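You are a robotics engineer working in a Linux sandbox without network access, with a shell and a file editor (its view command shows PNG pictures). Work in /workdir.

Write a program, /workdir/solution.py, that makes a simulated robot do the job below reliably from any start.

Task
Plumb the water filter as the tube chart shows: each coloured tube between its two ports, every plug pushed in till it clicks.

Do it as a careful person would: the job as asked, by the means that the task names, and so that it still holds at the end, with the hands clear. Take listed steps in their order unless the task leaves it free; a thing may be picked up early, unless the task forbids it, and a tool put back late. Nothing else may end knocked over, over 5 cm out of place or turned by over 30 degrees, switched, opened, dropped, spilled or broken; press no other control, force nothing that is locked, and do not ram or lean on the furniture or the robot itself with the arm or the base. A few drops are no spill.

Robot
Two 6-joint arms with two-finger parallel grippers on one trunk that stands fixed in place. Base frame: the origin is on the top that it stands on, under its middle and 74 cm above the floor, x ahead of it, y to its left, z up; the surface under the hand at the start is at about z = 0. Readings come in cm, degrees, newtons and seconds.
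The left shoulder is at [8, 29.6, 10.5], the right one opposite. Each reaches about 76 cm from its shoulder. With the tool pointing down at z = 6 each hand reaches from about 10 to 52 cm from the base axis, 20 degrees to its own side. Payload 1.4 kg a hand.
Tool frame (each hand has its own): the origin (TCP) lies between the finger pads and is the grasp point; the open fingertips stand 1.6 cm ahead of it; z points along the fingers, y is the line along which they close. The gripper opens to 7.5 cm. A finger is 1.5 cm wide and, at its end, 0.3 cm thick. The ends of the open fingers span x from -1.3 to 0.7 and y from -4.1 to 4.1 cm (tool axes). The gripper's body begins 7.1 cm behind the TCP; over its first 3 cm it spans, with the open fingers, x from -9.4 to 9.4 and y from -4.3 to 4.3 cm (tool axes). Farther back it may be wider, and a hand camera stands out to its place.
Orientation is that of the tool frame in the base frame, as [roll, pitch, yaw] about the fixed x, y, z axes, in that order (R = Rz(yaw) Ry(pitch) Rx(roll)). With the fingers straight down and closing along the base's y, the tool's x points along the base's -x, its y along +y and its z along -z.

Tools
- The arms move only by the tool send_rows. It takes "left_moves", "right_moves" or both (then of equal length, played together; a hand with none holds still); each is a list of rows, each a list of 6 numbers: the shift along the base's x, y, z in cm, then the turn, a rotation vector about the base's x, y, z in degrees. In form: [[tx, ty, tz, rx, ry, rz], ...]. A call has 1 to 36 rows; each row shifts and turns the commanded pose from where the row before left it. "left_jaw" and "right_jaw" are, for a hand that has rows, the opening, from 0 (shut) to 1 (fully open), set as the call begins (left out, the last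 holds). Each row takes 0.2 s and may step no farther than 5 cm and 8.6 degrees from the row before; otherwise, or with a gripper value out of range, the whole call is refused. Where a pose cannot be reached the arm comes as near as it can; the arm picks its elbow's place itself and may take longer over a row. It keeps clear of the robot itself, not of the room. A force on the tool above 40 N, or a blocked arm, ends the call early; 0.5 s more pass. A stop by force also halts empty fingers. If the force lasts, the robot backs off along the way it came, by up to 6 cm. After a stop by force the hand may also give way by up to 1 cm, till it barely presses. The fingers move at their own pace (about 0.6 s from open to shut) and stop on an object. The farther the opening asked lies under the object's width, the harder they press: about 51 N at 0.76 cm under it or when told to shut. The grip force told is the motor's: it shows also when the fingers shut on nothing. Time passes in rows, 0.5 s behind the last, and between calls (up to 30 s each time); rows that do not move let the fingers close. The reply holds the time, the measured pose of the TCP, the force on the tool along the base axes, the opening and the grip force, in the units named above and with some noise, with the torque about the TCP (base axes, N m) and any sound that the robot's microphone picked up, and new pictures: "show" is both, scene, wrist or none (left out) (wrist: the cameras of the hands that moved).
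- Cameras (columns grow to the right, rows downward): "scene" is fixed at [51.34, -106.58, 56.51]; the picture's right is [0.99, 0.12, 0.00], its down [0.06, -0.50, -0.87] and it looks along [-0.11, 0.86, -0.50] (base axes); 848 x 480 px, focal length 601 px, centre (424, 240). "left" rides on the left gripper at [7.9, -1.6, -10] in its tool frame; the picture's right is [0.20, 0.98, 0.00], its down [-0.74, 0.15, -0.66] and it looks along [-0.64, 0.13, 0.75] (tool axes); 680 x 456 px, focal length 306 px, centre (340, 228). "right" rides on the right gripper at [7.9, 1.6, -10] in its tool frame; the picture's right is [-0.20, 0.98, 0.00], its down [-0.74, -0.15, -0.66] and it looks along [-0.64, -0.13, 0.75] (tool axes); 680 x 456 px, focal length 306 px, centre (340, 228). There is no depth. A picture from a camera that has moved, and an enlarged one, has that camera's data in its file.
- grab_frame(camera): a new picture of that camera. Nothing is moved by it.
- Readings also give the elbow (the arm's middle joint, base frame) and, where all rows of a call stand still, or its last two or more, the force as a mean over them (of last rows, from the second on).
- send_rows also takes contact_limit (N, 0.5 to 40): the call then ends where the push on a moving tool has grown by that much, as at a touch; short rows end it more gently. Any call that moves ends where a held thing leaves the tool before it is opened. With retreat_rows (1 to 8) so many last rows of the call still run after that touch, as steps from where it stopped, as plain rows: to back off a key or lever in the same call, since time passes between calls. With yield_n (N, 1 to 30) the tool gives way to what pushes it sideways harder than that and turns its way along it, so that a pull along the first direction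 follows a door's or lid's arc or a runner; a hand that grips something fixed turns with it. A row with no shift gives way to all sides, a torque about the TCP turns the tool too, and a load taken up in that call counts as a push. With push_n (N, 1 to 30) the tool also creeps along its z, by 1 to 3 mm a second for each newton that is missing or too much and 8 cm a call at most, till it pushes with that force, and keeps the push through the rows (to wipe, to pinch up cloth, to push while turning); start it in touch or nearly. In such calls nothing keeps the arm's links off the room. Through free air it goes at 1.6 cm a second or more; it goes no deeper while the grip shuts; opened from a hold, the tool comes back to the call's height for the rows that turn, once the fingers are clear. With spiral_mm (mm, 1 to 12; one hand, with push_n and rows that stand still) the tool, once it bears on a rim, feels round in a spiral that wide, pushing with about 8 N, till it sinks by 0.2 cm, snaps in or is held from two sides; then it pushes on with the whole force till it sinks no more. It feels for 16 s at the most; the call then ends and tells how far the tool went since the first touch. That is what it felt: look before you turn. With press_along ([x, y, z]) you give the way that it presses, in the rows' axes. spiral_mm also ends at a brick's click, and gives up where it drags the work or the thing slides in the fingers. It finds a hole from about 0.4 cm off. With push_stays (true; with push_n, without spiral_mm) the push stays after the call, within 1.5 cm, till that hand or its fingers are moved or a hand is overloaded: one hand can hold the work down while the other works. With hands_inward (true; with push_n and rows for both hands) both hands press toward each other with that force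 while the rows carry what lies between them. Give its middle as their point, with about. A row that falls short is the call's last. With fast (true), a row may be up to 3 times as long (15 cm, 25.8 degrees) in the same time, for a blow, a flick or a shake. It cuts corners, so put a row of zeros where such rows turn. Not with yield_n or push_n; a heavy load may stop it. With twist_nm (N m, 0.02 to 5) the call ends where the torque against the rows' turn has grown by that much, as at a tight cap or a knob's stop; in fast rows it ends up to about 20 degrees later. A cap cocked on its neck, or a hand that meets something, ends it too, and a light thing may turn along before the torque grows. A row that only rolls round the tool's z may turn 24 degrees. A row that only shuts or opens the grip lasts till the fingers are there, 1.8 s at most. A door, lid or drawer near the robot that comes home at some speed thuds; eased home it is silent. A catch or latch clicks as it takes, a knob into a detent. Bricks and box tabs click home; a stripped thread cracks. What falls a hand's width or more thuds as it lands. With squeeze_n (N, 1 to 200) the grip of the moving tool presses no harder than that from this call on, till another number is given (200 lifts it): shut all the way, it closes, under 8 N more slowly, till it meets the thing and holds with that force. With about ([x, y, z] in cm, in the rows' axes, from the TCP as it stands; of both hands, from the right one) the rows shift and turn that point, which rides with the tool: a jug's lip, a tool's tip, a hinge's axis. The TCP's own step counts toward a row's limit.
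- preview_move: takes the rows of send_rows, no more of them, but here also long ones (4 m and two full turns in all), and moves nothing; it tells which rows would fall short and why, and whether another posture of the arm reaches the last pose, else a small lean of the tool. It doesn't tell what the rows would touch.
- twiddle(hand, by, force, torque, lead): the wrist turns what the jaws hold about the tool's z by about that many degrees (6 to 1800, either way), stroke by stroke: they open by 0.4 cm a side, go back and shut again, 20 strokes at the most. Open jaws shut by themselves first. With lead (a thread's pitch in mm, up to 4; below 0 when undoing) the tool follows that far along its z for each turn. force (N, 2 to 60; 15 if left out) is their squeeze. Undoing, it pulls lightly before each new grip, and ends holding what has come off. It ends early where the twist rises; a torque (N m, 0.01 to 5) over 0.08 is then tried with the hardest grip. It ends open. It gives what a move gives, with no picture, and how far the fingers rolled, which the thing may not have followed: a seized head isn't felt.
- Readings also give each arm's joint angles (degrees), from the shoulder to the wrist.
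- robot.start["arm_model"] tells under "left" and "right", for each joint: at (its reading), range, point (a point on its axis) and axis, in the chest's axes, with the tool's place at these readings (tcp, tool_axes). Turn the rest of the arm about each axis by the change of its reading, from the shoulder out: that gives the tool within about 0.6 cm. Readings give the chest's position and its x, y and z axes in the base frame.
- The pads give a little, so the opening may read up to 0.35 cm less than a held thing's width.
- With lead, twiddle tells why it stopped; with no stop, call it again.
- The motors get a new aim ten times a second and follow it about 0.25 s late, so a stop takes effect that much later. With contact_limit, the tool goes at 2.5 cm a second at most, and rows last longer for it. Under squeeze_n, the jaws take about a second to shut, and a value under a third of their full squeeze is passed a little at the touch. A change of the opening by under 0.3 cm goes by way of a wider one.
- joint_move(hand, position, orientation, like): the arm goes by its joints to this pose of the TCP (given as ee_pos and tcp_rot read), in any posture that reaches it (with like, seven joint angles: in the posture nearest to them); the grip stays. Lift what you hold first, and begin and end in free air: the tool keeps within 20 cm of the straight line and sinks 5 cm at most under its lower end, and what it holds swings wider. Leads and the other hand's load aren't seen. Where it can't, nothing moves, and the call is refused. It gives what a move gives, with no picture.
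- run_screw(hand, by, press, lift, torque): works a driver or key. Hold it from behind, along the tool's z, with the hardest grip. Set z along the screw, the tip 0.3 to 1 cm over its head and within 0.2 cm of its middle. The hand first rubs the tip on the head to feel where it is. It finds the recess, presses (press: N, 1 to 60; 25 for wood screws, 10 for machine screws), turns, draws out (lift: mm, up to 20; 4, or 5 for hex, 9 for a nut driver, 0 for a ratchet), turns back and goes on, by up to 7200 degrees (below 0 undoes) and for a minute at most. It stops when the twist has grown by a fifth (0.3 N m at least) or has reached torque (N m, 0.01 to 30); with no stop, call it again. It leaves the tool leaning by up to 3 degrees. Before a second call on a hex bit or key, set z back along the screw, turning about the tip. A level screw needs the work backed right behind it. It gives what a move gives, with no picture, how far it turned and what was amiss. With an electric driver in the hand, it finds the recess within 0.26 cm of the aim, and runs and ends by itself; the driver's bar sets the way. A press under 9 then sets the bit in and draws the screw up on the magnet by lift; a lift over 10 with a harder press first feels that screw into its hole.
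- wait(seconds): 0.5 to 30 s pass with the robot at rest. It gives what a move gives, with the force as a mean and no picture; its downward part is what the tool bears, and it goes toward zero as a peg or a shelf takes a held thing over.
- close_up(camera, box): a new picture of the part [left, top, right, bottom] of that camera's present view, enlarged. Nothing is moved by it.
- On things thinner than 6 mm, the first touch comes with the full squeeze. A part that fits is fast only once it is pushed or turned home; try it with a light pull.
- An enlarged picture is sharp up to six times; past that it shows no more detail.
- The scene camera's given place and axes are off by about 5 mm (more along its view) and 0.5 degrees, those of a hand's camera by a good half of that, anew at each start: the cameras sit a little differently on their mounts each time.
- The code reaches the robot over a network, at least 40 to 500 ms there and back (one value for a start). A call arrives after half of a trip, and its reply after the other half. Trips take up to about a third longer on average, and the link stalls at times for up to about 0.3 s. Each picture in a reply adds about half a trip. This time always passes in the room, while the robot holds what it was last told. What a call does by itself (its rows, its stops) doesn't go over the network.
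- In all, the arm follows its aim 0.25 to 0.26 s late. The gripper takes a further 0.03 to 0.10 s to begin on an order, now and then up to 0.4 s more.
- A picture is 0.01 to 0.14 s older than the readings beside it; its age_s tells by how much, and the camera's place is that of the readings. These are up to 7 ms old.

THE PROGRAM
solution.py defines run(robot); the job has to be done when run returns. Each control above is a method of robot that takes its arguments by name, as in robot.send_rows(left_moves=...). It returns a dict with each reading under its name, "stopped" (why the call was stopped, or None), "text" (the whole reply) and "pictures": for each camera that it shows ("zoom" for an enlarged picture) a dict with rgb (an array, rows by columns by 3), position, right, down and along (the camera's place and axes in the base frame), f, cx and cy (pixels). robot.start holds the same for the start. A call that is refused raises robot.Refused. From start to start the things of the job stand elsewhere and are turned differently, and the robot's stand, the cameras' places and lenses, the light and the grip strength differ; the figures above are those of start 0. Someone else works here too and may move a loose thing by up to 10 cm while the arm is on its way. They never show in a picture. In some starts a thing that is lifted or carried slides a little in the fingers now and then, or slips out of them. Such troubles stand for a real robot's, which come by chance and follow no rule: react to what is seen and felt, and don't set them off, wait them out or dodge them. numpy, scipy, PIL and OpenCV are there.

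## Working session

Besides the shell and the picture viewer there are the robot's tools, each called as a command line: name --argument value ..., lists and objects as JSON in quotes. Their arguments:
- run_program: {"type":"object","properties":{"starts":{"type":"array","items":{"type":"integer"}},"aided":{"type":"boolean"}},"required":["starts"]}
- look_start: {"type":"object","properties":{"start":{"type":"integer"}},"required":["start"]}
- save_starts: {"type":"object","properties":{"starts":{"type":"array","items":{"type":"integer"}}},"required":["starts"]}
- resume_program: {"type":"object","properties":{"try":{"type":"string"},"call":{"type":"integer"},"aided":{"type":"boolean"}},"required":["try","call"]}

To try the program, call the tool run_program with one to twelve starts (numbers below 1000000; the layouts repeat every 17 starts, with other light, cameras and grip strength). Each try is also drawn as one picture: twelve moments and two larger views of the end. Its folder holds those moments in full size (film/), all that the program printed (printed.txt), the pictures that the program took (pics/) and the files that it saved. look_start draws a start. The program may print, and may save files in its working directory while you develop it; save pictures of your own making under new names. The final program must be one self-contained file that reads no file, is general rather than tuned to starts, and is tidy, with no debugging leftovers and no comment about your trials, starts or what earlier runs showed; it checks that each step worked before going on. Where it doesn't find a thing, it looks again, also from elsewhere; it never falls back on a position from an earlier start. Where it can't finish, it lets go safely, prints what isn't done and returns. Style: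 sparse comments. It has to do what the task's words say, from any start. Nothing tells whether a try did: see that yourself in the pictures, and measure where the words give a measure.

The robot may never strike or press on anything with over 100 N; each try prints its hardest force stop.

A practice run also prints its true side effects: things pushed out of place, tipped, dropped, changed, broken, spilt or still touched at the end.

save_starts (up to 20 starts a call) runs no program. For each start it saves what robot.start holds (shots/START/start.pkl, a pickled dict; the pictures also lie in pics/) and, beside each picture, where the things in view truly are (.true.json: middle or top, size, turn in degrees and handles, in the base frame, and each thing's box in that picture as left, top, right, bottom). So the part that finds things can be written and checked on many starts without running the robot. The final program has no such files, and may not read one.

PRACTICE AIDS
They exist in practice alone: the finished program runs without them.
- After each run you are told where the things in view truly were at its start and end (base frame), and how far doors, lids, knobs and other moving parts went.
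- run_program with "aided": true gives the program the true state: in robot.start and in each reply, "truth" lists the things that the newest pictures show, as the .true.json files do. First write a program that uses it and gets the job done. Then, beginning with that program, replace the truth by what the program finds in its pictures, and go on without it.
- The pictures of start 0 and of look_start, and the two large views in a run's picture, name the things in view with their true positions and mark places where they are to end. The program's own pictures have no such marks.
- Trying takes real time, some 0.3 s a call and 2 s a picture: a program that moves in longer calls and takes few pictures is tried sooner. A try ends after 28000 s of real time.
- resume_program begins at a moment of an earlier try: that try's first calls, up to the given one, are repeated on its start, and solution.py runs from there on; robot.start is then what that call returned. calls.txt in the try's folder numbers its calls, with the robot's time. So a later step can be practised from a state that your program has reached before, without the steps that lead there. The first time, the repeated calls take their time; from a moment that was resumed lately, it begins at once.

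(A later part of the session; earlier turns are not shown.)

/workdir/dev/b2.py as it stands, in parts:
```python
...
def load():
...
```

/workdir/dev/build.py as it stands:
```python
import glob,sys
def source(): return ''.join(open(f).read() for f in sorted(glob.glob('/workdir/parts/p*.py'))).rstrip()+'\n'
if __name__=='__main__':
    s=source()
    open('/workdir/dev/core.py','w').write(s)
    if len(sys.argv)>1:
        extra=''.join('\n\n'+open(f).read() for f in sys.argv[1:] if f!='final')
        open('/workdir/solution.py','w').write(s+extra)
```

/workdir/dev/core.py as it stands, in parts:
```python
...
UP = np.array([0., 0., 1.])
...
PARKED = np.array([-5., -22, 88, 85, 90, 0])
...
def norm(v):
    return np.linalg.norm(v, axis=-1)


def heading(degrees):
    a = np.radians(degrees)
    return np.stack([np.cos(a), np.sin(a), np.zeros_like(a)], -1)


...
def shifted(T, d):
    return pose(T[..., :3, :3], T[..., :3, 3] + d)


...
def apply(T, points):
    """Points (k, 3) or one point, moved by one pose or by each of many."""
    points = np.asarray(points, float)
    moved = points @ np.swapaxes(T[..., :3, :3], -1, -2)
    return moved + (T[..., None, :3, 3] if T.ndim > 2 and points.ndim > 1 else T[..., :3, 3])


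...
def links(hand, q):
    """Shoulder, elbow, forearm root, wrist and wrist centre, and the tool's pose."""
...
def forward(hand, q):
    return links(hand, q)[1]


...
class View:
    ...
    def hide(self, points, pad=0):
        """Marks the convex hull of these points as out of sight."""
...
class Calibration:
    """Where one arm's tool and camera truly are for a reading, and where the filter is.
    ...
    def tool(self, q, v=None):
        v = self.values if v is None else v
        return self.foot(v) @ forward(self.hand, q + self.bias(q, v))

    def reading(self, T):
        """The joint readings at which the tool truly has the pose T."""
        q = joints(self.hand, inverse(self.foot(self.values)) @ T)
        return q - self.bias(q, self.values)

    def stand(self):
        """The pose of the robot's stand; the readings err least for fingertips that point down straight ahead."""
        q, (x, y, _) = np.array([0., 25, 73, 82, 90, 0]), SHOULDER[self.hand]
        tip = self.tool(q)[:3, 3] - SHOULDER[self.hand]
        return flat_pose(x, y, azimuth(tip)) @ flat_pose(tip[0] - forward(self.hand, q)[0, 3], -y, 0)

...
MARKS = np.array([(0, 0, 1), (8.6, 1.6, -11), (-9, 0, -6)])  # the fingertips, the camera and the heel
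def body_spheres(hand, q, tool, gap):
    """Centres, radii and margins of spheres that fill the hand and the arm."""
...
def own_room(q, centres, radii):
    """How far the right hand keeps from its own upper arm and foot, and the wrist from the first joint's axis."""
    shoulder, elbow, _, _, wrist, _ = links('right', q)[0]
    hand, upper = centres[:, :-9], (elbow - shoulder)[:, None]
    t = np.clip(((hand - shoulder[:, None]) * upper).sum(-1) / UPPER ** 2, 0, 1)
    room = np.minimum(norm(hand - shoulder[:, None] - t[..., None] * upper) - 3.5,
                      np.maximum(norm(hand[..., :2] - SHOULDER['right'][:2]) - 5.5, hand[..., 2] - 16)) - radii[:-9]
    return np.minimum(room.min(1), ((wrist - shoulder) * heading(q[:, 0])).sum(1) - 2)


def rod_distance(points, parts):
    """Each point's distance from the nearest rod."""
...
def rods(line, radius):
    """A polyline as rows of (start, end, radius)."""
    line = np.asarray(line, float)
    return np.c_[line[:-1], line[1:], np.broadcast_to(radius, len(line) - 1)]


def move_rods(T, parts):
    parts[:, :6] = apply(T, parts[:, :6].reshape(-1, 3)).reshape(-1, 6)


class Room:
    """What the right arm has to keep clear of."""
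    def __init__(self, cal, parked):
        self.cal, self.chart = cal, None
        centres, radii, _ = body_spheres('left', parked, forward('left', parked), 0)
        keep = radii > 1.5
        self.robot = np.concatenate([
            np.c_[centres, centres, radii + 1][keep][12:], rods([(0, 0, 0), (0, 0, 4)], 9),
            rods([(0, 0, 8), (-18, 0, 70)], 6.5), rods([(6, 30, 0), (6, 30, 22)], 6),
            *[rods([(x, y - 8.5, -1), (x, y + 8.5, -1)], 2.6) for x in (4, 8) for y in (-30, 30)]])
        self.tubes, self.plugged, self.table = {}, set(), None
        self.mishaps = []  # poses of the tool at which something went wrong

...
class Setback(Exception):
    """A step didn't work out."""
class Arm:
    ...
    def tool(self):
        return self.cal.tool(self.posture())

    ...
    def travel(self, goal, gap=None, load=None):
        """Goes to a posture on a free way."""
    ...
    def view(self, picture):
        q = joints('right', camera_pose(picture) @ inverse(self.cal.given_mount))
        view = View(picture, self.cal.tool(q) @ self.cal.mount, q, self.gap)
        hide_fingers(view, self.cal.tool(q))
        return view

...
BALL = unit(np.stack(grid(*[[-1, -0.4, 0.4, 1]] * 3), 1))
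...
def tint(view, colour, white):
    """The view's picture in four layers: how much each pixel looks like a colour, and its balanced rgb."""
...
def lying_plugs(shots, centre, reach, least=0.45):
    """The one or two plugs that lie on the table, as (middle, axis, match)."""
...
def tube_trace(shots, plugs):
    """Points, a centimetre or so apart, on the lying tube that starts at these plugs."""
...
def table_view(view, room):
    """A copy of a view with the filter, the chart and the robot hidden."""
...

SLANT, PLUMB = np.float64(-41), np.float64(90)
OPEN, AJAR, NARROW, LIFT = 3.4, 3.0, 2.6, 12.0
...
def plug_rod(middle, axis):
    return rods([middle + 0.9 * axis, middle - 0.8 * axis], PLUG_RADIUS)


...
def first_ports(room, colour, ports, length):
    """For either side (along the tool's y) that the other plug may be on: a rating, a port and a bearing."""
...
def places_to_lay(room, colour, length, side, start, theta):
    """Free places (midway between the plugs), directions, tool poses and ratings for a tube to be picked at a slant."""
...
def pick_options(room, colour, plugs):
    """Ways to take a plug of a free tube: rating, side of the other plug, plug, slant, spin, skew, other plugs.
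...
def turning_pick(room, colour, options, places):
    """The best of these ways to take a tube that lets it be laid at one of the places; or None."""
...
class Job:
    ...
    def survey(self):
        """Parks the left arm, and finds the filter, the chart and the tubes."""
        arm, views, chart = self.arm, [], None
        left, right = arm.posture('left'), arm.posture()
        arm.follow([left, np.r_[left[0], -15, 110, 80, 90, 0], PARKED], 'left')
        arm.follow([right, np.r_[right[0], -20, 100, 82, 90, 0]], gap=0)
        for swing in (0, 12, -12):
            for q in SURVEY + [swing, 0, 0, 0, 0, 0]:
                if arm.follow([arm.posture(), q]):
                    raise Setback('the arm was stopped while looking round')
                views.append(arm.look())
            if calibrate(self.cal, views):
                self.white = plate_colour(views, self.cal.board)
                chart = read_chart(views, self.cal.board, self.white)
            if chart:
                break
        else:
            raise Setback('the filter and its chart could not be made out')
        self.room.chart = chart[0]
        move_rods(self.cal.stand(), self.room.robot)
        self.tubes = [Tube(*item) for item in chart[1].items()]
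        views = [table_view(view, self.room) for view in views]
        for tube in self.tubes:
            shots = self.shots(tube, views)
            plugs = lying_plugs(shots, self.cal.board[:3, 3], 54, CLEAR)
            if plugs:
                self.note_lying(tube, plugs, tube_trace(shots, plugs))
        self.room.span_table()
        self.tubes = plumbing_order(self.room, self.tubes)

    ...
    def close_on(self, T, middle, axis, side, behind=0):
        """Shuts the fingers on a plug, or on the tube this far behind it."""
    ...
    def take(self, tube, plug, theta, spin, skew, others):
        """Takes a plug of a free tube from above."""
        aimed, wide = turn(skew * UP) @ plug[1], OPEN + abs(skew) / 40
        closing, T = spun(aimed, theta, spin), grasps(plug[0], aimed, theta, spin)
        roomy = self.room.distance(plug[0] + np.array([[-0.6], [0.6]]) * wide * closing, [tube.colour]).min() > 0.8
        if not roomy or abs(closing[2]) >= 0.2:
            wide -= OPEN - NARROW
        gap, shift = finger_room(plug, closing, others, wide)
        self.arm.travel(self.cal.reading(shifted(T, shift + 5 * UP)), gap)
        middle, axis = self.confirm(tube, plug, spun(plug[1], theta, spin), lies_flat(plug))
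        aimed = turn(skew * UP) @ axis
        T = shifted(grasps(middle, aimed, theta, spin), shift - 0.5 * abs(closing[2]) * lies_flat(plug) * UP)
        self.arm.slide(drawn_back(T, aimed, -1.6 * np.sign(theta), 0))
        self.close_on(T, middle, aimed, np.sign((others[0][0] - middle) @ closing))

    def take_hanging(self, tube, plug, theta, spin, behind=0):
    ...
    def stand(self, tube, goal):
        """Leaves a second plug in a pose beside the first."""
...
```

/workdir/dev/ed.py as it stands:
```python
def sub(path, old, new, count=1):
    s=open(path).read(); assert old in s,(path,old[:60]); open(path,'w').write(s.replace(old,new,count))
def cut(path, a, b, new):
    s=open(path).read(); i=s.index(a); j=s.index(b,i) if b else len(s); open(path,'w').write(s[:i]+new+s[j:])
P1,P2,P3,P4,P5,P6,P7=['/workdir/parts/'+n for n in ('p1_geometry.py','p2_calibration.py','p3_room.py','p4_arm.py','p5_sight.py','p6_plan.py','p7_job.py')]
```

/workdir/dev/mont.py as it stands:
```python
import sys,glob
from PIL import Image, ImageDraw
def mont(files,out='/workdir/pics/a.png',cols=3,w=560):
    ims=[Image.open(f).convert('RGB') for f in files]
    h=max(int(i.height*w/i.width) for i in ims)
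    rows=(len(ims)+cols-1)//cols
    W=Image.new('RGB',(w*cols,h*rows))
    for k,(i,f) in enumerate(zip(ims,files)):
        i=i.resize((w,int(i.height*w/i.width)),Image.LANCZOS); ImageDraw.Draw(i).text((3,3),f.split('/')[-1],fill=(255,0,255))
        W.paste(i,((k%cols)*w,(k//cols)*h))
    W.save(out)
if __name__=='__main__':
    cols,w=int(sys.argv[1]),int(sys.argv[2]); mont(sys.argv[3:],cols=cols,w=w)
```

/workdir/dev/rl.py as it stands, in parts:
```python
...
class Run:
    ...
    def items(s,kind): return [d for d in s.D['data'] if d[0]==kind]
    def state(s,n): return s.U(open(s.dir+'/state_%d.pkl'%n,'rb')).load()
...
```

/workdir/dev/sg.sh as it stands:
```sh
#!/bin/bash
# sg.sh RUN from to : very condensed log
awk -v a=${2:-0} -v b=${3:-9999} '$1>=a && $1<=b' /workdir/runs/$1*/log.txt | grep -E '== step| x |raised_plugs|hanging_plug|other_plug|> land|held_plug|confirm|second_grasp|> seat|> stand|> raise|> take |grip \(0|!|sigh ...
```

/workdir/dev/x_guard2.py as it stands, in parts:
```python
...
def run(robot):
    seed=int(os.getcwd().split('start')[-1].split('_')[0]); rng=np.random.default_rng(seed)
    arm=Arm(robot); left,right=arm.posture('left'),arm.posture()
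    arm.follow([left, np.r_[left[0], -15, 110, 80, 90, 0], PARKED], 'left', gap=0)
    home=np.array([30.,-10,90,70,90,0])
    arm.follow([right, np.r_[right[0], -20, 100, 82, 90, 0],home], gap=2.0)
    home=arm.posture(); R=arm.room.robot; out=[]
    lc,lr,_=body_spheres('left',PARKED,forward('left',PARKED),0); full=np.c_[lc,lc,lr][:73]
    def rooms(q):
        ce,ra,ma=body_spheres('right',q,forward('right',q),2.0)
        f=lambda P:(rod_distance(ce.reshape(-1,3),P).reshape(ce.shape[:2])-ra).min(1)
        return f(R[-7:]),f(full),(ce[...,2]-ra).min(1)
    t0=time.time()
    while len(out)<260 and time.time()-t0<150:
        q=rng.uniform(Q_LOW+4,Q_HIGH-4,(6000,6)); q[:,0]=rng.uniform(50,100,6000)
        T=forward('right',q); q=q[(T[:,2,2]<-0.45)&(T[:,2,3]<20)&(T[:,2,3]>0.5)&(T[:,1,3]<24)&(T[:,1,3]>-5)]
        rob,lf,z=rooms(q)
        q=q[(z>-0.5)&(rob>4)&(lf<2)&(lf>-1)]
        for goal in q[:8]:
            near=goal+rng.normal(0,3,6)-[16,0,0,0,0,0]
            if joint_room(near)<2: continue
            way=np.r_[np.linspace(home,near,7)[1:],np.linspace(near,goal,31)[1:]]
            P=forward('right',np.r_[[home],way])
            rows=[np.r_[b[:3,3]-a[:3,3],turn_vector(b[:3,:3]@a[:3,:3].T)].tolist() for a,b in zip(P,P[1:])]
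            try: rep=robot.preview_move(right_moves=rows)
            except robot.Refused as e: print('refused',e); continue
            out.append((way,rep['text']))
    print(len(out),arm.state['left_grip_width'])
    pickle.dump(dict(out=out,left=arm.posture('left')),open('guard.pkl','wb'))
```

```bash
cd /workdir/dev; sed -n 195,235p ../parts/p5_sight.py; sed -n 325,353p ../parts/p5_sight.py; python3 pm.py 038_start125:19 038_start125:22 038_start125:25 038_start125:41 2>&1 | tail -2; cat pm.py; cat w6.py; cat w1.py
```

```text
def distinct(found, least):
    plugs = []
    for middle, axis, score in sorted(found, key=lambda plug: -plug[2]):
        if score > least and all(1.3 < norm(middle - other[0]) < 20 and score > 0.7 * other[2] for other in plugs):
            plugs.append((middle, axis, score))
    return plugs[:2]


def table_grid(centre, reach, step, height):
    x, y = np.meshgrid(*[np.arange(-reach, reach, step)] * 2, indexing='ij')
    return np.stack([x + centre[0], y + centre[1], np.full_like(x, height)], -1)


def lying_plugs(shots, centre, reach, least=0.45):
    """The one or two plugs that lie on the table, as (middle, axis, match)."""
    found = []
    for spot in plug_spots(shots, table_grid(centre, reach, 0.3, PLUG_RADIUS), 3 + reach // 5, average):
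        near = sorted((s for s in shots if s[0].sees(spot)), key=lambda s: norm(s[0].camera[:3, 3] - spot))[:3]
        if near:
            yaw, along = grid(np.arange(0, 360, 12.), [-0.7, 0, 0.7])
            middles = spot + along[:, None] * heading(yaw)
            k = plug_match(near, middles, heading(yaw), 0.35).mean(0).argmax()
            middle, axis, match = fit_plug(near, middles[k], heading(yaw[k]), [0.3, 0.3, 0, 0, 0, 8])
            found.append((middle, axis, match.mean()))
    return distinct(found, least)


def sag(length):
    """How far the free plug of a tube hangs below an upright one."""
    return 0.2 * (length - 4.7)


def leaning(seat, away, middle):
    """The axis of that plug; it points a little toward the upright one, and away from where it would hang by itself."""
    inward = np.where(middle[..., 2:] < seat[2], 0.19, 0.11) * unit((seat - middle) * [1, 1, 0])
    return unit(-UP + inward + (middle - seat - BESIDE * away) * [1, 1, 0] / 7.5)


def hanging_plug(shots, room, seat, away, length, rest):
    """A copy of a view that knows what the filter covers, with the plugs that are in place hidden."""
    view, eye = copy.copy(view), view.camera[:3, 3]
    view.hidden, view.depth = view.hidden.copy(), np.full(view.hidden.shape, 999, np.float32)
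    balls = np.concatenate([np.c_[np.linspace(row[:3], row[3:6], 12), np.full(12, row[6] - 0.1)]
                            for row in room.filter_rods()])
    for ball in balls[np.argsort(-norm(balls[:, :3] - eye))]:
        if (ball[:3] - eye) @ view.camera[:3, 2] > 2 * ball[3]:
            hull = cv2.convexHull(view.project(ball[:3] + ball[3] * BALL).astype(np.int32))
            cv2.fillConvexPoly(view.depth, hull, float(norm(ball[:3] - eye)))
    for k in room.plugged:
        seat = apply(room.cal.board, PORT_XYZ[k])
        view.hide(np.r_[seat + 0.5 * UP + 0.95 * BALL, seat + 2.4 * UP + 0.9 * BALL])
    return view


def table_view(view, room):
    """A copy of a view with the filter, the chart and the robot hidden."""
    view = copy.copy(view)
    view.hidden = view.hidden.copy()
    view.hide(apply(room.cal.board, np.stack(grid([-12.5, 12.5], [-20.5, 20.5], [0, 0.5]), 1)))
    own = apply(room.cal.stand(), [SHOULDER['right'] * [1, 1, 0], *links('right', view.q)[0][:2]])
    for row in np.concatenate([room.filter_rods(), room.robot, rods(own, 5.5)]):
        view.hide(np.maximum(np.r_[row[:3] + row[6] * BALL, row[3:6] + row[6] * BALL], [-99, -99, 0]))
    if room.chart is not None:
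        face = chart_points(*grid([-CHART_HALF, CHART_HALF], np.linspace(0, CHART_HEIGHT, 9)))
        view.hide(apply(room.chart, face), 2)
    return view


# pm.py RUN:n RUN:n ... : pictures from several runs, with crest lines
from rl import *
from mont import mont
fs=[];C={}
for a in sys.argv[1:]:
    name,n=a.split(':'); n=int(n); name=name if '_' in name else '027_start'+name
    R=C.setdefault(name,None) or Run(name); C[name]=R
    n=min((k for k in R.vs if k>=n)); B=flat_pose(*R.D['values'][19:])
    v=R.view(n); im=v.rgb[...,::-1].copy(); P=apply(B,PORT_XYZ)
    for k,(u,p) in enumerate(zip(v.project(P),P)):
        if abs(u).max()<2000: cv2.circle(im,tuple(np.int32(u)),2,(255,0,255),-1); cv2.putText(im,'%d'%k,tuple(np.int32(u+8)),0,.4,(255,0,255))
    fs.append('/tmp/pv%s_%d.png'%(name[-2:],n)); cv2.imwrite(fs[-1],im)
mont(fs,cols=2 if len(fs)<=4 else 3,w=680 if len(fs)<=4 else 520)
from w1 import *
W={n:x for n,x,_ in pickle.load(open('w4.pkl','rb'))}
for name in sys.argv[1:]:
    R,S,room,views=survey(name); x=W[name]; T=room.cal.stand()
    pts=np.array([(6,-30,0),(0,0,0),(6,30,0.)]); r=pts-SHOULDER['right']; true=pts[:,:2]+x[:2]+x[2]*np.c_[-r[:,1],r[:,0]]
    move_rods(T,room.robot)
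    tv=[table_view(v,room) for v in views]; out=''
    for c in COLOURS:
        P=lying_plugs([(v,tint(v,c,R.white)) for v in tv],room.cal.board[:3,3],54,CLEAR); out+=' %s %s'%(c[:3],'/'.join('%.2f'%p[2] for p in P))
    shots=[(v,tint(v,'black',R.white)) for v in tv]
    for v,l in shots:
        v.hide(np.concatenate([p[0]-k*p[1]+3*BALL for p in P for k in (-2,16)])); l[v.hidden>0]=np.nan
    F=lying_plugs(shots,room.cal.board[:3,3],54,.2)
    print(name,'err',norm(apply(T,pts)[:,:2]-true),out,'false',[(f[0][:2],round(float(f[2]),2)) for f in F[:1]],flush=True)
# survey replay
from rl import *
def survey(name):
    R=Run(name); n=min(int(f.split('_')[-1][:-4]) for f in glob.glob(R.dir+'/state_*.pkl')); S=R.state(n)
    cal=Calibration.__new__(Calibration); vars(cal).update(S['cal']); room=Room(cal,PARKED); room.chart=S['room']['chart']; room.table=S['room']['table']
    views=[]
    for k in sorted(R.vs):
        if k<=n:
            v=R.view(k); v.camera=cal.tool(v.q)@cal.mount; views.append(v)
    return R,S,room,views
if __name__=='__main__':
    R,S,room,views=survey(sys.argv[1]); c='black'
    tv=[table_view(v,room) for v in views]; shots=[(v,tint(v,c,R.white)) for v in tv]
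    centre=room.cal.board[:3,3]; print(R.white, room.cal.values)
    G=table_grid(centre,54,.3,PLUG_RADIUS)
    spots=plug_spots(shots,G,14,average)
    for spot in spots:
        near = sorted((s for s in shots if s[0].sees(spot)), key=lambda s: norm(s[0].camera[:3, 3] - spot))[:3]
        yaw, along = grid(np.arange(0, 360, 12.), [-0.7, 0, 0.7])
        middles = spot + along[:, None] * heading(yaw)
        k = plug_match(near, middles, heading(yaw), 0.35).mean(0).argmax()
        print(spot,fit_plug(near, middles[k], heading(yaw[k]), [0.3, 0.3, 0, 0, 0, 8]))
    L=average(likeness_at(shots,G)); im=cv2.resize((np.clip(L,0,1)*255).astype(np.uint8)[::-1,::-1],None,fx=2.5,fy=2.5)
    rgb=np.array([[v.sample_at(l[...,k],G) for k in (3,2,1)] for v,l in shots]); rgb=average(rgb).transpose(1,2,0)
    im2=cv2.resize((np.clip(rgb,0,1)*255).astype(np.uint8)[::-1,::-1],None,fx=2.5,fy=2.5)
    cv2.imwrite('/workdir/pics/a.png',np.hstack([cv2.cvtColor(im,cv2.COLOR_GRAY2BGR),im2]))
```

View /workdir/pics/a.png

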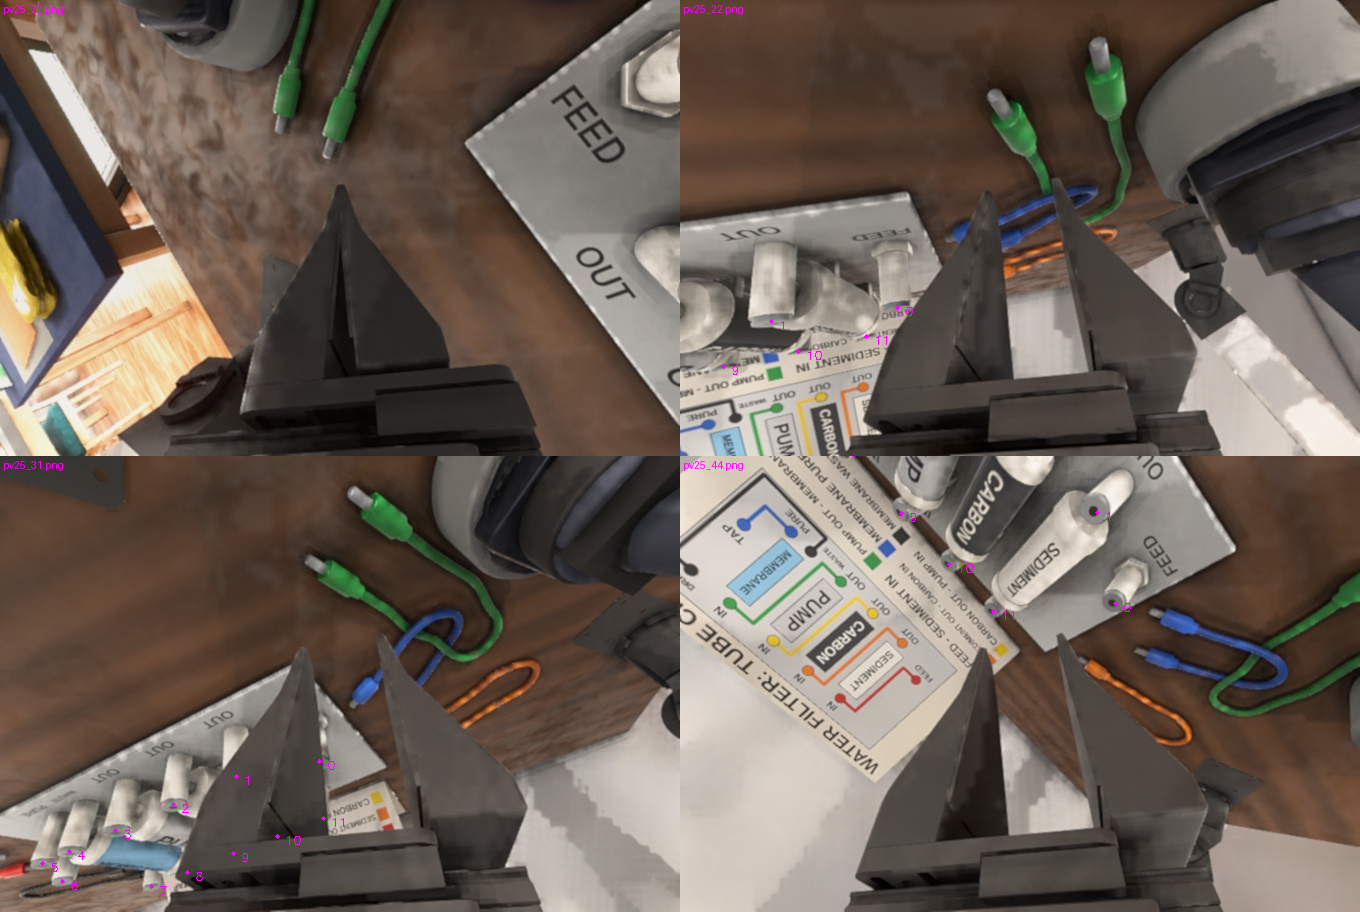

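```bash
cd /workdir/dev; cp -r ../parts parts_v7; cat > e15a.py <<'E'
from ed import *
sub(P3,'''    """How far the right hand keeps from its own upper arm and foot, and the wrist from the first joint's axis."""
    shoulder, elbow, _, _, wrist, _ = links('right', q)[0]
''','''    """How far the right hand keeps from its own upper arm and foot, and the wrist from the first joint's axis."""
    (shoulder, elbow, _, _, wrist, _), as_read = links('right', q)
''')
sub(P3,'''    return np.minimum(room.min(1), ((wrist - shoulder) * heading(q[:, 0])).sum(1) - 2)
''','''    camera = norm(apply(as_read, MARKS[1]) - shoulder) - 7.2  # the robot itself bars anything nearer
    return np.min([room.min(1), camera, ((wrist - shoulder) * heading(q[:, 0])).sum(1) - 2], 0)
''')
sub(P3,'''        centres, radii, _ = body_spheres('left', parked, forward('left', parked), 0)
        keep = radii > 1.5
        self.robot = np.concatenate([
            np.c_[centres, centres, radii + 1][keep][12:], rods([(0, 0, 0), (0, 0, 4)], 9),
            rods([(0, 0, 8), (-18, 0, 70)], 6.5), rods([(6, 30, 0), (6, 30, 22)], 6),
''','''        left = forward('left', parked)
        centres, radii, _ = body_spheres('left', parked, left, 0)
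        self.robot = np.concatenate([
            rods(apply(left, [(-0.5, 0, -1), (-4.4, 0, -11), (-4.4, 0, -16)]), [4.5, 8]),
            np.c_[centres, centres, radii + 1][-13:], rods([(0, 0, 0), (0, 0, 4)], 9),
            rods([(0, 0, 8), (-18, 0, 70)], 6.5), rods([(6, 30, 0), (6, 30, 22)], 6),
''')
sub(P5,'''        view.hide(np.maximum(np.r_[row[:3] + row[6] * BALL, row[3:6] + row[6] * BALL], [-99, -99, 0]))
''','''        ball = min(row[6], 6.5) * BALL  # what is thicker than that is margin
        view.hide(np.maximum(np.r_[row[:3] + ball, row[3:6] + ball], [-99, -99, 0]))
''')
sub(P7,"PARKED], 'left')","PARKED], 'left', gap=0)")
sub(P7,'''        self.arm.travel(self.cal.reading(shifted(T, shift + 5 * UP)), gap)
''','''        self.room.mishaps.append(T)  # till the hand has got there
        self.arm.travel(self.cal.reading(shifted(T, shift + 5 * UP)), gap)
''')
sub(P7,'''        self.close_on(T, middle, aimed, np.sign((others[0][0] - middle) @ closing))
''','''        if norm(self.arm.tool[:3, 3] - T[:3, 3]) > 3.5:
            raise Setback('the arm fell short')
        self.room.mishaps.pop()
        self.close_on(T, middle, aimed, np.sign((others[0][0] - middle) @ closing))
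''')
E
python3 e15a.py; python3 build.py; awk 'length>120' core.py; cat g3.py | head -50; ls w*.py g*.py; cat w7.py 2>/dev/null
```

```text
from t1 import *
cals=pickle.load(open('cals.pkl','rb')); W=pickle.load(open('world.pkl','rb'))
CH={'red':[0,11],'orange':[1,10],'yellow':[2,9],'green':[3,8],'black':[4,7],'blue':[5,6]}
def world(s):
    cal=cals[s][1]; room=Room(cal,PARKED); room.chart=W[s][1]; L={}
    for c,(pl,tr) in W[s][2].items():
        room.tubes[c]=np.concatenate([np.c_[tr,tr,np.full(len(tr),.5)]]+[plug_rod(*p[:2]) for p in pl]); L[c]=norm(tr-pl[0][0]).max()-.7
    room.span_table(); return room,L
if __name__=='__main__':
  for s,c in ((2,'yellow'),(5,'orange'),(6,'red'),(9,'red')):
    room,L=world(s); plugs=W[s][2][c][0]; print(s,c,[(p[0],p[1]) for p in plugs])
    theta, spin = grid(np.r_[np.arange(-130, -14, 5.), np.arange(60, 136, 5.)], np.arange(-180, 180, 15.))
    for plug in plugs:
        T = grasps(plug[0], plug[1], theta, spin)
        askew = abs(T[:, 2, 1]) + np.maximum(T[:, 2, 2] + 0.3, 0)
        bonus = -2 * askew - abs(abs(theta) - 90) / 150
        rated = ease(room, pick_ways(T, LIFT), OPEN, (c,), 60, bonus)
        for k in np.argsort(-rated)[:6]: print('  ',theta[k],spin[k],'%.2f'%rated[k])
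        for part in (theta > 0, theta < -75, (theta < 0) & (theta >= -75)):
            k = np.where(part, rated, -99).argmax()
            if rated[k]>-5:
              for side in (1,-1):
                P=places_to_lay(room,c,L[c],side,plug[0])
                print('   lay',theta[k],spin[k],side,len(P[0]),[ '%.2f'%lay_way(room,c,(*usual_grip(theta[k]),sd),P)[0] for sd in (1,-1)])
g1.py
g2.py
g3.py
g4.py
g5.py
g6.py
g7.py
g8.py
w1.py
w2.py
w3.py
w4.py
w5.py
w6.py
w7.py
wrap.py
from w1 import *
for name in sys.argv[1:]:
    R,S,room,views=survey(name); room.tubes=dict(S['room']['tubes'])
    old=room.robot.copy(); old[old[:,0]==8,0]=7.5; old[old[:,3]==8,3]=7.5; move_rods(room.cal.stand(),room.robot); new=room.robot
    P=[it[5] for it in R.items('lying_plugs') if it[1]<=16][:6]; out=''
    for c,plugs in zip(COLOURS,P):
        if min(rod_distance([p[0] for p in plugs],new).min(),rod_distance([p[0] for p in plugs],old).min())>9 or c=='black': continue
        t=[t for t in S['tubes'] if t['colour']==c][0]; out+=' | '+c
        for room.robot in (old,new):
            o=pick_options(room,c,plugs); out+='  %.2f'%o[0][0] if o else ' none'
            for side in (1,-1):
                places=[np.concatenate(v) for v in zip(*[places_to_lay(room,c,t['length'],side,t['place'],th) for th in (SLANT,PLUMB)])]
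                k=turning_pick(room,c,o,places); out+=' (%.2f %d)'%(k[0],k[3]) if k else ' NONE'
    print(name,out,flush=True)
```

```bash
cd /workdir/dev; cat rl.py | head -40; cat > w8.py <<'E'
from w1 import *
import re
for name in sys.argv[1:]:
    R=Run(name); log=open(R.dir+'/log.txt').read().split('\n')
    steps=[(int(l.split()[0]),l.split()[4]) for l in log if '== step' in l and '[]' in l]
    takes=[(int(l.split()[0]),re.search(r'\) (-?[\d.]+) (-?[\d.]+) (-?[\d.]+) ',l).groups()) for l in log if '> take (' in l]
    seen=set()
    for n,c in steps:
        S=R.state(n); cal=Calibration.__new__(Calibration); vars(cal).update(S['cal']); room=Room(cal,PARKED); vars(room).update(S['room']); move_rods(cal.stand(),room.robot)
        tk=next((t for t in takes if t[0]>=n),None)
        if tk is None: continue
        ks=[k for k in sorted(R.vs) if n<k<=tk[0]]
        if not ks: continue
        v=R.view(ks[-1]); v.camera=cal.tool(v.q)@cal.mount; t=[t for t in S['tubes'] if t['colour']==c][0]
        was=[it[5] for it in R.items('lying_plugs') if n<it[1]<=tk[0]][-1]
        if not was: continue
        tv=table_view(v,room); shots=[(tv,tint(tv,c,R.white))]; plugs=lying_plugs(shots,was[0][0],16) or was
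        room.mishaps=[]
        trace=tube_trace(shots,plugs)
        room.tubes[c]=np.concatenate([plug_rod(*p[:2]) for p in plugs]+([np.c_[trace,trace,np.full(len(trace),.5)]] if len(trace) else []))
        o=pick_options(room,c,plugs); old=tuple(int(float(x)) for x in tk[1])
        same=[k for k in o if (int(k[3]),int(k[4]),int(k[5]))==old]
        if same and len(plugs)==len(was): continue
        plan=t['plan'] or first_ports(room,c,t['ports'],t['length']); side=max(plan,key=plan.get)
        places=[np.concatenate(v) for v in zip(*[places_to_lay(room,c,t['length'],side,t['place'],th) for th in (SLANT,PLUMB)])]
        k=turning_pick(room,c,o,places)
        print(name,n,c,'plugs',len(was),len(plugs),'old',old,'new',k and (round(k[0],2),k[2][0],*[int(x) for x in k[3:6]]),[(round(float(k[0]),2),*[int(x) for x in k[3:6]]) for k in o[:5]],flush=True)
E
export OMP_NUM_THREADS=1 OPENBLAS_NUM_THREADS=1; nproc; for s in 125 119 122 149 160 126 143 121; do (timeout 500 python3 w8.py 038_start$s > /tmp/w8_$s.txt 2>&1 &) ; done; sleep 100; while pgrep -f w8.py >/dev/null; do sleep 5; done; cat /tmp/w8_*.txt | sed 's/np.float64//g'
```

```text
import pickle,sys,glob,os,numpy as np,cv2
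from core import *
import core
np.set_printoptions(precision=2, suppress=True, linewidth=220)
class Run:
    def __init__(s,name):
        s.dir=glob.glob('/workdir/runs/%s*'%name)[0]
        class U(pickle.Unpickler):
            def find_class(self,m,n):
                if hasattr(core,n) and not m.startswith(('numpy','builtins')): return getattr(core,n)
                return super().find_class(m,n)
        s.U=U
        s.D=U(open(s.dir+'/data.pkl','rb')).load(); s.white=s.D['white']
        pics=sorted((f for f in glob.glob(s.dir+'/pics/*.png') if not os.path.basename(f).startswith('000')),key=lambda f:int(os.path.basename(f).split('_')[0]))
        vs=[d for d in s.D['data'] if d[0]=='view']
        s.files={d[1]:f for d,f in zip(vs,pics[-len(vs):])} if len(pics)>=len(vs) else {}; s.vs={d[1]:d for d in vs}
    def view(s,n,camera=None,hide=True):
        d=s.vs[n]; v=View.__new__(View); vars(v).update(d[2]); v.rgb=cv2.imread(s.files[n])[...,::-1].copy(); v.hidden=np.zeros(v.rgb.shape[:2],np.uint8); v.tool=d[3]; v.truth=d[5]
        if hide: hide_fingers(v,d[3])
        if camera is not None: v.camera=camera
        return v
    def items(s,kind): return [d for d in s.D['data'] if d[0]==kind]
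    def state(s,n): return s.U(open(s.dir+'/state_%d.pkl'%n,'rb')).load()
def tplugs(truth,colour):
    T=truth['things'] if isinstance(truth,dict) else truth
    return [t for t in T if t['name']==colour+' tube plug']
1
038_start119 150 green plugs 2 2 old (-95, 0, 40) new ((0.24), array([ -2.74, -14.04,   0.75]), -95, 0, 30) [(0.78, 110, 0, 10), (0.71, 120, 0, 10), (0.61, 95, 0, 20), (0.47, -105, 0, 30), (0.24, -95, 0, 30)]
038_start125 16 green plugs 1 2 old (125, 0, 0) new ((0.47), array([11.34, -7.99,  0.75]), 130, 0, -20) [(0.47, 130, 0, -20), (0.45, 110, -7, 0), (0.25, 95, -7, -10), (-0.45, -120, -7, 40)]
038_start125 29 green plugs 1 2 old (120, 0, 0) new ((0.71), array([11.77, -7.92,  0.75]), 120, 0, -10) [(0.71, 120, 0, -10), (0.7, 115, 0, -10), (0.37, 95, -7, 0), (-0.28, -115, 0, 40)]
038_start125 46 green plugs 1 2 old (125, 0, 0) new ((0.78), array([12.07, -7.71,  0.75]), 110, 0, -10) [(0.78, 110, 0, -10), (0.71, 120, 0, -10), (0.47, 95, 0, -20), (-0.27, -115, 0, 40)]
038_start125 61 green plugs 1 2 old (125, 0, 0) new ((0.81), array([12.06, -7.57,  0.75]), 115, 0, 0) [(0.81, 115, 0, 0), (0.71, 120, 0, -10), (0.4, 95, -7, 0), (-0.62, -120, -7, 40)]
038_start125 80 green plugs 1 2 old (125, 0, 0) new ((0.8), array([12.06, -7.56,  0.75]), 115, 0, 0) [(0.8, 115, 0, 0), (0.71, 120, 0, -10), (0.4, 95, -7, 0), (-0.56, -120, -7, 40)]
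038_start125 95 green plugs 1 2 old (130, 0, 10) new ((0.83), array([12.03, -7.62,  0.75]), 115, 0, 0) [(0.83, 115, 0, 0), (0.71, 120, 0, -10), (0.41, 95, -7, 0), (-0.7, -120, -7, 40)]
Traceback (most recent call last):
  File "/workdir/dev/w8.py", line 9, in <module>
    S=R.state(n); cal=Calibration.__new__(Calibration); vars(cal).update(S['cal']); room=Room(cal,PARKED); vars(room).update(S['room']); move_rods(cal.stand(),room.robot)
  File "/workdir/dev/rl.py", line 23, in state
    def state(s,n): return s.U(open(s.dir+'/state_%d.pkl'%n,'rb')).load()
                               ~~~~^^^^^^^^^^^^^^^^^^^^^^^^^^^^^^
FileNotFoundError: [Errno 2] No such file or directory: '/workdir/runs/038_start125/state_403.pkl'
```

```bash
cd /workdir/dev; cat > b7.py <<'E'
from b2 import *
B,OK,left=load(); R=Room(None,PARKED).robot
q=np.array([b[2] for b in B if b[0]==0]); ok=np.array([o[1] for o in OK if o[0]==0])
A=pickle.load(open('allq.pkl','rb')); hit=np.array([a[3] for a in A if a[2] and '125' in a[0]])[::3]
def cam(q,h):
    (sh,*_),T=links('right',q); d=apply(T,MARKS[1])-sh; side=heading(q[:,0]+90); s=(d*side).sum(1)
    return norm(d-np.clip(s,-h,h)[:,None]*side)
def own(q):
    ce,ra,ma=body_spheres('right',q,forward('right',q),3.0); return np.minimum(own_room(q,ce,ra),(rod_distance(ce.reshape(-1,3),R[-4:]).reshape(ce.shape[:2])-ra-ma).min(1))
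o=own(q)
for h in (0,1,2,3,4):
    c=cam(q,h); m=cam(q,2)<7.5
    print(h,m.sum(),np.percentile(c[m],[2,10,25,50,75,90]),'hit',cam(hit,h))
for h,r in ((0,7.2),(0,8),(2,7),(2,7.3),(3,7)):
    print(h,r,np.percentile(np.minimum(o,cam(q,h)-r),[10,50,75,90,97,100]))
use=np.array([a[3] for a in A if a[0]>'030' and not a[2] and np.isfinite(a[3]).all() and '125' not in a[0]]); names=[(a[0],a[1]) for a in A if a[0]>'030' and not a[2] and np.isfinite(a[3]).all() and '125' not in a[0]]
c=cam(use,0); seen=set()
for k in np.argsort(c):
    if c[k]>10: break
    if names[k][0] in seen: continue
    seen.add(names[k][0]); print(names[k],'%.1f'%c[k],use[k],forward('right',use[k])[:3,3])
E
export OMP_NUM_THREADS=1 OPENBLAS_NUM_THREADS=1; python3 b7.py
```

```text
0 277 [5.6 5.9 6.1 6.5 7.1 7.8] hit [6.4 6.4 6.6 6.4 6.4 6.5 6.5 6.7 6.4 6.4]
1 277 [4.9 5.4 5.7 6.1 6.8 7.4] hit [5.9 5.9 6.4 5.9 5.9 6.2 6.2 6.5 6.2 6.2]
2 277 [4.4 4.8 5.2 5.9 6.5 7. ] hit [5.5 5.5 6.4 5.6 5.6 6.  6.  6.5 6.1 6.2]
3 277 [3.8 4.3 5.  5.8 6.4 6.8] hit [5.4 5.3 6.4 5.5 5.5 6.  6.  6.5 6.1 6.2]
4 277 [3.3 3.8 4.8 5.7 6.2 6.8] hit [5.3 5.3 6.4 5.5 5.4 6.  6.  6.5 6.1 6.2]
0 7.2 [-1.3 -0.4  0.3  1.   2.1  3.7]
0 8 [-1.9 -0.6  0.1  1.   2.1  3.7]
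2 7 [-1.9 -0.5  0.2  1.   2.1  3.7]
2 7.3 [-2.2 -0.6  0.2  1.   2.1  3.7]
3 7 [-2.2 -0.6  0.2  1.   2.1  3.7]
('036_start102', 233) 6.7 [-44.2 -15.2 140.6  41.7  91.7  -4.8] [ 19.5 -44.3   2.3]
('031_start60', 296) 6.8 [-28.2  -7.7 137.2  49.3  89.   -2.7] [ 21.2 -38.1   1.6]
('038_start119', 224) 6.8 [-44.2 -15.6 139.3  43.9  91.6  -5.2] [ 19.4 -44.2   2.9]
('033_start68', 241) 6.9 [-43.8 -15.7 139.3  43.1  91.9  -5.2] [ 19.6 -44.4   3. ]
('037_start136', 227) 6.9 [-44.  -14.2 139.8  42.3  91.9  -4.8] [ 19.6 -44.4   2.3]
('031_start57', 659) 7.4 [ 32.  -22.9 139.5  41.   87.5  -8.4] [ 24.1 -18.6   5.3]
('037_start133', 131) 7.4 [ 76.2  -8.2 136.2  49.1  90.9   0.7] [ 10.5 -12.5   2. ]
('031_start59', 294) 7.6 [-54.5 -32.9 150.5  39.6 101.   22.9] [ 15.1 -45.3   2.9]
('031_start62', 105) 8.0 [-16.3  -3.8 133.8  50.4  88.7  -6.1] [ 23.6 -35.2   1.7]
('037_start137', 352) 8.2 [ 44.4 -18.5 143.5  43.2  78.1 -34.6] [ 18.5 -16.3   2. ]
('033_start75', 233) 8.3 [-15.5 -24.9 147.8  38.3  99.1  21.2] [ 23.6 -36.    2.1]
('037_start143', 244) 8.3 [-15.5 -24.5 147.7  37.7  98.8  20.6] [ 23.9 -36.    2. ]
('038_start143', 223) 8.4 [-15.3 -24.5 147.2  38.3  99.3  21.1] [ 23.9 -36.    2.2]
('038_start124', 108) 8.4 [ 68.4 -25.1 145.3  30.4  78.4 -16.8] [12.5 -7.8  4.3]
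('031_start58', 235) 8.5 [-15.5 -24.  146.9  38.5  98.8  21.3] [ 23.9 -36.    2.2]
('038_start126', 250) 8.5 [-15.5 -24.5 147.5  37.8  99.   21.5] [ 23.9 -36.    2.1]
('031_start51', 170) 8.5 [117.9 -24.1 141.8  46.3  81.8 -35.5] [ -2.7 -13.2   4.2]
('038_start160', 235) 8.6 [-14.9 -24.5 147.4  37.8  99.3  21.8] [ 24.1 -35.9   2.2]
('036_start98', 53) 8.9 [ -4.2 -13.6 134.1  64.5  91.3 -24.3] [ 19.6 -33.2   5.4]
('031_start52', 347) 9.0 [ 49.6 -14.9 139.7  42.5  79.5 -29.9] [ 18.6 -14.    2.6]
('038_start120', 450) 9.1 [ 49.2 -14.4 140.9  40.8  79.6 -30.8] [ 18.7 -14.1   1.9]
('031_start67', 423) 9.2 [  3.5 -46.6 155.   22.7  89.4  13.8] [ 29.1 -27.4   7.6]
('033_start82', 105) 9.3 [ 35.4 -35.5 140.5  50.5  62.8 -47.6] [ 18.8 -15.1   8.7]
('033_start72', 150) 9.3 [-64.   -5.1 133.7  50.4  92.9  10.6] [ 14.1 -46.8   2.1]
('031_start65', 115) 9.3 [ 35.6 -35.3 141.5  49.3  62.8 -47.9] [ 18.8 -15.1   8.2]
('033_start73', 96) 9.4 [ 30.  -37.7 143.2  46.6  53.1 -49.8] [ 18.9 -14.1   9.2]
('036_start116', 240) 9.4 [ 36.5 -35.3 140.9  49.1  63.  -47. ] [ 18.8 -14.7   8.5]
('038_start123', 149) 9.5 [-63.7  -5.2 133.8  50.1  92.5  11.2] [ 14.4 -46.7   2.1]
('031_start55', 162) 9.5 [-63.7  -5.1 133.9  50.1  92.8  11.7] [ 14.3 -46.7   2. ]
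('037_start140', 154) 9.5 [-63.7  -4.5 133.9  49.8  92.5  11.5] [ 14.4 -46.7   1.8]
```

```bash
cd /workdir/dev; awk '$1>=390 && $1<=403' ../runs/038_start125/log.txt | cut -c1-220; python3 - <<'E'
import pickle
from rl import *
R=Run('038_start125')
for c,k,r in R.D['rows']:
    if 393<=c<=400: print(c,r['right_ee_pos'],r['right_wrist_force'],r['right_grip_width'],r['text'][:0])
E
python3 pm.py 038_start125:392 038_start125:394 038_start160:386 038_start160:388; awk '$1>=384 && $1<=393' ../runs/038_start160/log.txt | cut -c1-220; W=200 ./sg.sh 038_start121 | grep -B4 -A4 missed;  W=200 ./sg.sh 038_start126 | grep -B12 -A12 askew | cut -c1-200
```

```text
 390  922  == step orange [] cpu 78 real 2002
 390  922  > find_free (orange)
 391  924   < travel ([ 76.55  34.5   71.2   65.65 109.7  -98.92]) = None err [-0.35  0.44 -1.01  0.51 -0.52  0.35] 
 392  924   < follow_filter  = False [ 43.26 -13.31  47.37] 
 392  924   < lying_plugs  = (([29.13 10.23  0.75] [ 0.91 -0.41  0.  ] 1.00) ([31.39 15.74  0.75] [ 0.92 -0.4   0.  ] 0.99)) [27.1, 10.2, 0.8] y69 t90 [29.3, 15.6, 0.8] y97 t90 
 392  924  < find_free  = (([29.13 10.23  0.75] [ 0.91 -0.41  0.  ] 1.00) ([31.39 15.74  0.75] [ 0.92 -0.4   0.  ] 0.99))  
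 392  924  < first_ports  = {1:(2.69 10 190.00) -1:(2.00 1 200.00)}  
 392  924  < pick_options  =  [(0.28, 1, -115, 0, -30), (0.26, -1, 75, 0, 20), (0.21, -1, 120, 0, -40), (0.15, 1, 130, 0, -40), (0.08, -1, 115, 0, -40)] 
 392  924  > take (orange ([29.13 10.23  0.75] [ 0.91 -0.41  0.  ] 1.00) 75.00 0.00 20.00 (([31.39 15.74  0.75] [ 0.92 -0.4   0.  ] 0.99)))
 393  929   < travel ([  70.63   36.5    73.11   70.83  102.49 -108.49] 3.90) = None err [ 0.48 -0.91  0.41 -0.35  0.34  0.16] 
 394  929   confirm ([29.14 10.29  0.75] [ 0.9  -0.43  0.  ] [0.99]) from ([29.13 10.23  0.75] [ 0.91 -0.41  0.  ]) [27.1, 10.2, 0.8] y69 t90 [29.3, 15.6, 0.8] y97 t90
 396  933   < settle  = None err [0.28 0.45 1.51] rot [ 1.12 -1.54  0.04] 
 397  935   < grip (0.00) = 0.00  
 397  935  x take the fingers missed its plug
 397  935  > let_go (orange)
 398  937   < grip (3.00) = 3.01  
 399  940  > inspect ()
 400  943   < travel ([ 59.14  15.71  67.11  79.06 114.76 -97.55]) = None err [-0.03  0.57 -0.86 -0.01 -1.07 -0.35] 
 401  943   < follow_filter  = True [ 43.26 -13.31  47.37] 
 402  946   < travel ([  40.06   27.68   61.43   71.12  128.07 -105.55]) = None err [-0.02 -1.57  0.84 -0.34 -0.1  -0.05] 
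 403  946   < follow_filter  = True [ 43.26 -13.31  47.37] 
 403  946  == step orange [] cpu 80 real 2039
393 [27.6, 9.14, 6.94] [0.2, 0.2, 1.0] 3.86 
395 [27.91, 8.96, 3.26] [-0.4, 0.3, 0.0] 3.86 
396 [28.1, 9.49, 2.87] [-1.1, 1.7, 6.1] 3.86 
397 [28.2, 9.82, 2.91] [-0.6, 0.6, 4.2] 0.0 
398 [28.01, 9.4, 1.92] [-1.2, -0.2, 0.8] 3.01 
399 [27.86, 8.87, 3.51] [-0.3, -0.8, -0.7] 3.01 
400 [35.74, -1.08, 25.36] [-0.9, -0.5, -0.9] 3.01 
 384  855  == step red [] cpu 71 real 2039
 384  855  > find_free (red)
 385  858   < travel ([ -6.33  -7.66 114.45  72.98  97.    16.43]) = None err [ 0.41 -0.43 -0.17  0.35  0.67  0.58] 
 386  858   < follow_filter  = False [ 37.56 -18.18  51.96] 
 386  858   < lying_plugs  = (([ 29.29 -33.15   0.75] [-0.79  0.61  0.  ] 0.86) ([ 25.68 -38.35   0.75] [-0.84  0.54  0.  ] 0.81)) [23.3, -37.5, 0.8] y80 t90 [26.9, -32.3, 0.8] y149 t90 
 386  858  < find_free  = (([ 29.29 -33.15   0.75] [-0.79  0.61  0.  ] 0.86) ([ 25.68 -38.35   0.75] [-0.84  0.54  0.  ] 0.81))  
 386  858  < pick_options  =  [(0.97, 1, 105, 0, 0), (0.97, -1, 105, 0, 0), (0.96, 1, 95, 0, 0), (0.96, -1, 95, 0, 0), (0.88, -1, 120, 0, 0)] 
 386  858  > take (red ([ 29.29 -33.15   0.75] [-0.79  0.61  0.  ] 0.86) -85.00 0.00 -40.00 (([ 25.68 -38.35   0.75] [-0.84  0.54  0.  ] 0.81)))
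 387  865   < travel ([  -0.62   -7.8   124.59   68.89   83.81 -104.16] 4.37) = None err [ 0.33  0.37 -0.09  0.17  0.35  0.37] 
 388  865   confirm ([ 28.97 -32.76   0.75] [-0.79  0.62  0.  ] [1.01]) from ([ 29.29 -33.15   0.75] [-0.79  0.61  0.  ]) [23.3, -37.5, 0.8] y80 t90 [26.9, -32.3, 0.8] y149 t90
 390  869   < settle  = None err [ 0.   -0.   -0.05] rot [-0.17 -0.01 -0.13] 
 391  871   < grip (0.00) = 2.57  
 391  871  x take the fingers missed its plug
 391  871  > let_go (red)
 392  872   < grip (3.00) = 2.94  
 393  875  == step red [] cpu 72 real 2059
 393  875  > find_free (red)
350 == step blue []
353 > take (blue ([32.01 0.65 0.75] [0.07 -1. 0. ] 0.96) -80.00 0.00 40.00 
355 confirm ([32.16 0.38 0.75] [0.06 -1. 0. ] [1.02]) | [32.6, -0.7, 0.8]t90 [37.8, -0.4, 0.8]t90
358 < grip (0.00) = 2.35 
358 x take the fingers missed its plug
360 == step blue []
362 > take (blue ([32.06 0.04 0.75] [0.13 -0.99 0. ] 0.99) 95.00 7.50 -20.00 
364 confirm ([31.87 0.23 0.73] [0.13 -0.99 0. ] [0.92]) | [32.4, -0.9, 0.8]t90 [37.8, -0.3, 0.8]t90
368 < grip (0.00) = 1.32 
168 < grip (0.00) = 1.31 
174 == step green []
176 > take (green ([26.55 -45.19 0.75] [0.23 -0.97 0. ] 1.02) -41.00 0.00 0.00 
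178 confirm ([26.5 -45.09 0.75] [0.23 -0.97 0. ] [0.57]) | [25.0, -45.2, 0.8]t90 [28.4, -44.6, 0.8]t90
183 < grip (0.00) = 1.31 
185 > seat (green 8 170.00 (3.50 3.90))
186 < sight_hole (green 8) = [51.39 -18.07 6.1 ] off [0.17 -0.03 -0. ] 
187 < held_plug = (([-0.12 -0. 1.92] [-0.79 -0. 0.62]) 0.92) from [-0.27 -0. 1.55] th -40.9 -> -52.0 [46.5, -14.8, 12.1]t24 [46.2, -21.0, 8.1]t14 
187 < held_plug = (([-0.85 0. 0.3 ] [-0.8 -0. 0.6]) 0.55) from [-0.95 0. 0.87] th -60.9 -> -52.8 [46.5, -14.8, 12.1]t24 [46.2, -21.0, 8.1]t14 
187 < held_plug = (([-0.28 0. 1.47] [-0.9 -0. 0.43]) 1.33) from [-0.12 0. 1.59] th -60.9 -> -64.8 [46.5, -14.8, 12.1]t24 [46.2, -21.0, 8.1]t14 
187 < held_plug = (([-0.24 0. 1.34] [-0.34 0. 0.94]) 0.83) from [-0.33 0. 1.41] th -20.9 -> -20.0 [46.5, -14.8, 12.1]t24 [46.2, -21.0, 8.1]t14 
187 < held_plug = (([0.77 -0. 3.06] [-0.24 -0. 0.97]) 0.85) from [0.5 0. 2.13] th -20.9 -> -14.0 [46.5, -14.8, 12.1]t24 [46.2, -21.0, 8.1]t14 
187 x seat its plug is too far askew in the fingers
193 == step green []
195 > take (green ([30.94 -39.9 0.75] [0.94 0.35 0. ] 1.03) -41.00 0.00 0.00 
197 confirm ([30.88 -39.99 0.75] [0.94 0.35 0. ] [0.77]) | [29.4, -39.7, 0.8]t90 [27.8, -35.3, 0.8]t90
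200 < grip (0.00) = 1.35 
202 > seat (green 8 170.00 (3.50 3.90))
203 < sight_hole (green 8) = [51.43 -18.01 6.1 ] off [0.21 0.03 0. ] 
204 < held_plug = (([-0.3 0. 1.25] [-0.67 -0. 0.74]) 1.41) from [-0.26 0. 1.41] th -40.9 -> -42.4 [46.1, -14.7, 12.0]t2 [43.2, -17.9, 9.5]t11 
204 > land (green [51.43 -18.01 6.1 ] 170.00 [0.38 -0.16 -0. ])
206 < hanging_plug = ([48.67 -20.82 9.49] [0.12 0.06 -0.99] 0.54) [50.3, -17.6, 11.3]t1 [46.8, -20.5, 8.8]t11 
206 < other_plug (green) = [48.67 -20.82 0. ] 
213 < hanging_plug = ([48.51 -20.55 8.69] [0.12 0.01 -0.99] 0.55) [49.5, -17.7, 7.4]t1 [46.8, -20.4, 8.3]t10 
213 < other_plug (green [48.67 -20.87 8.5 ]) = [48.51 -20.55 0. ] 
```

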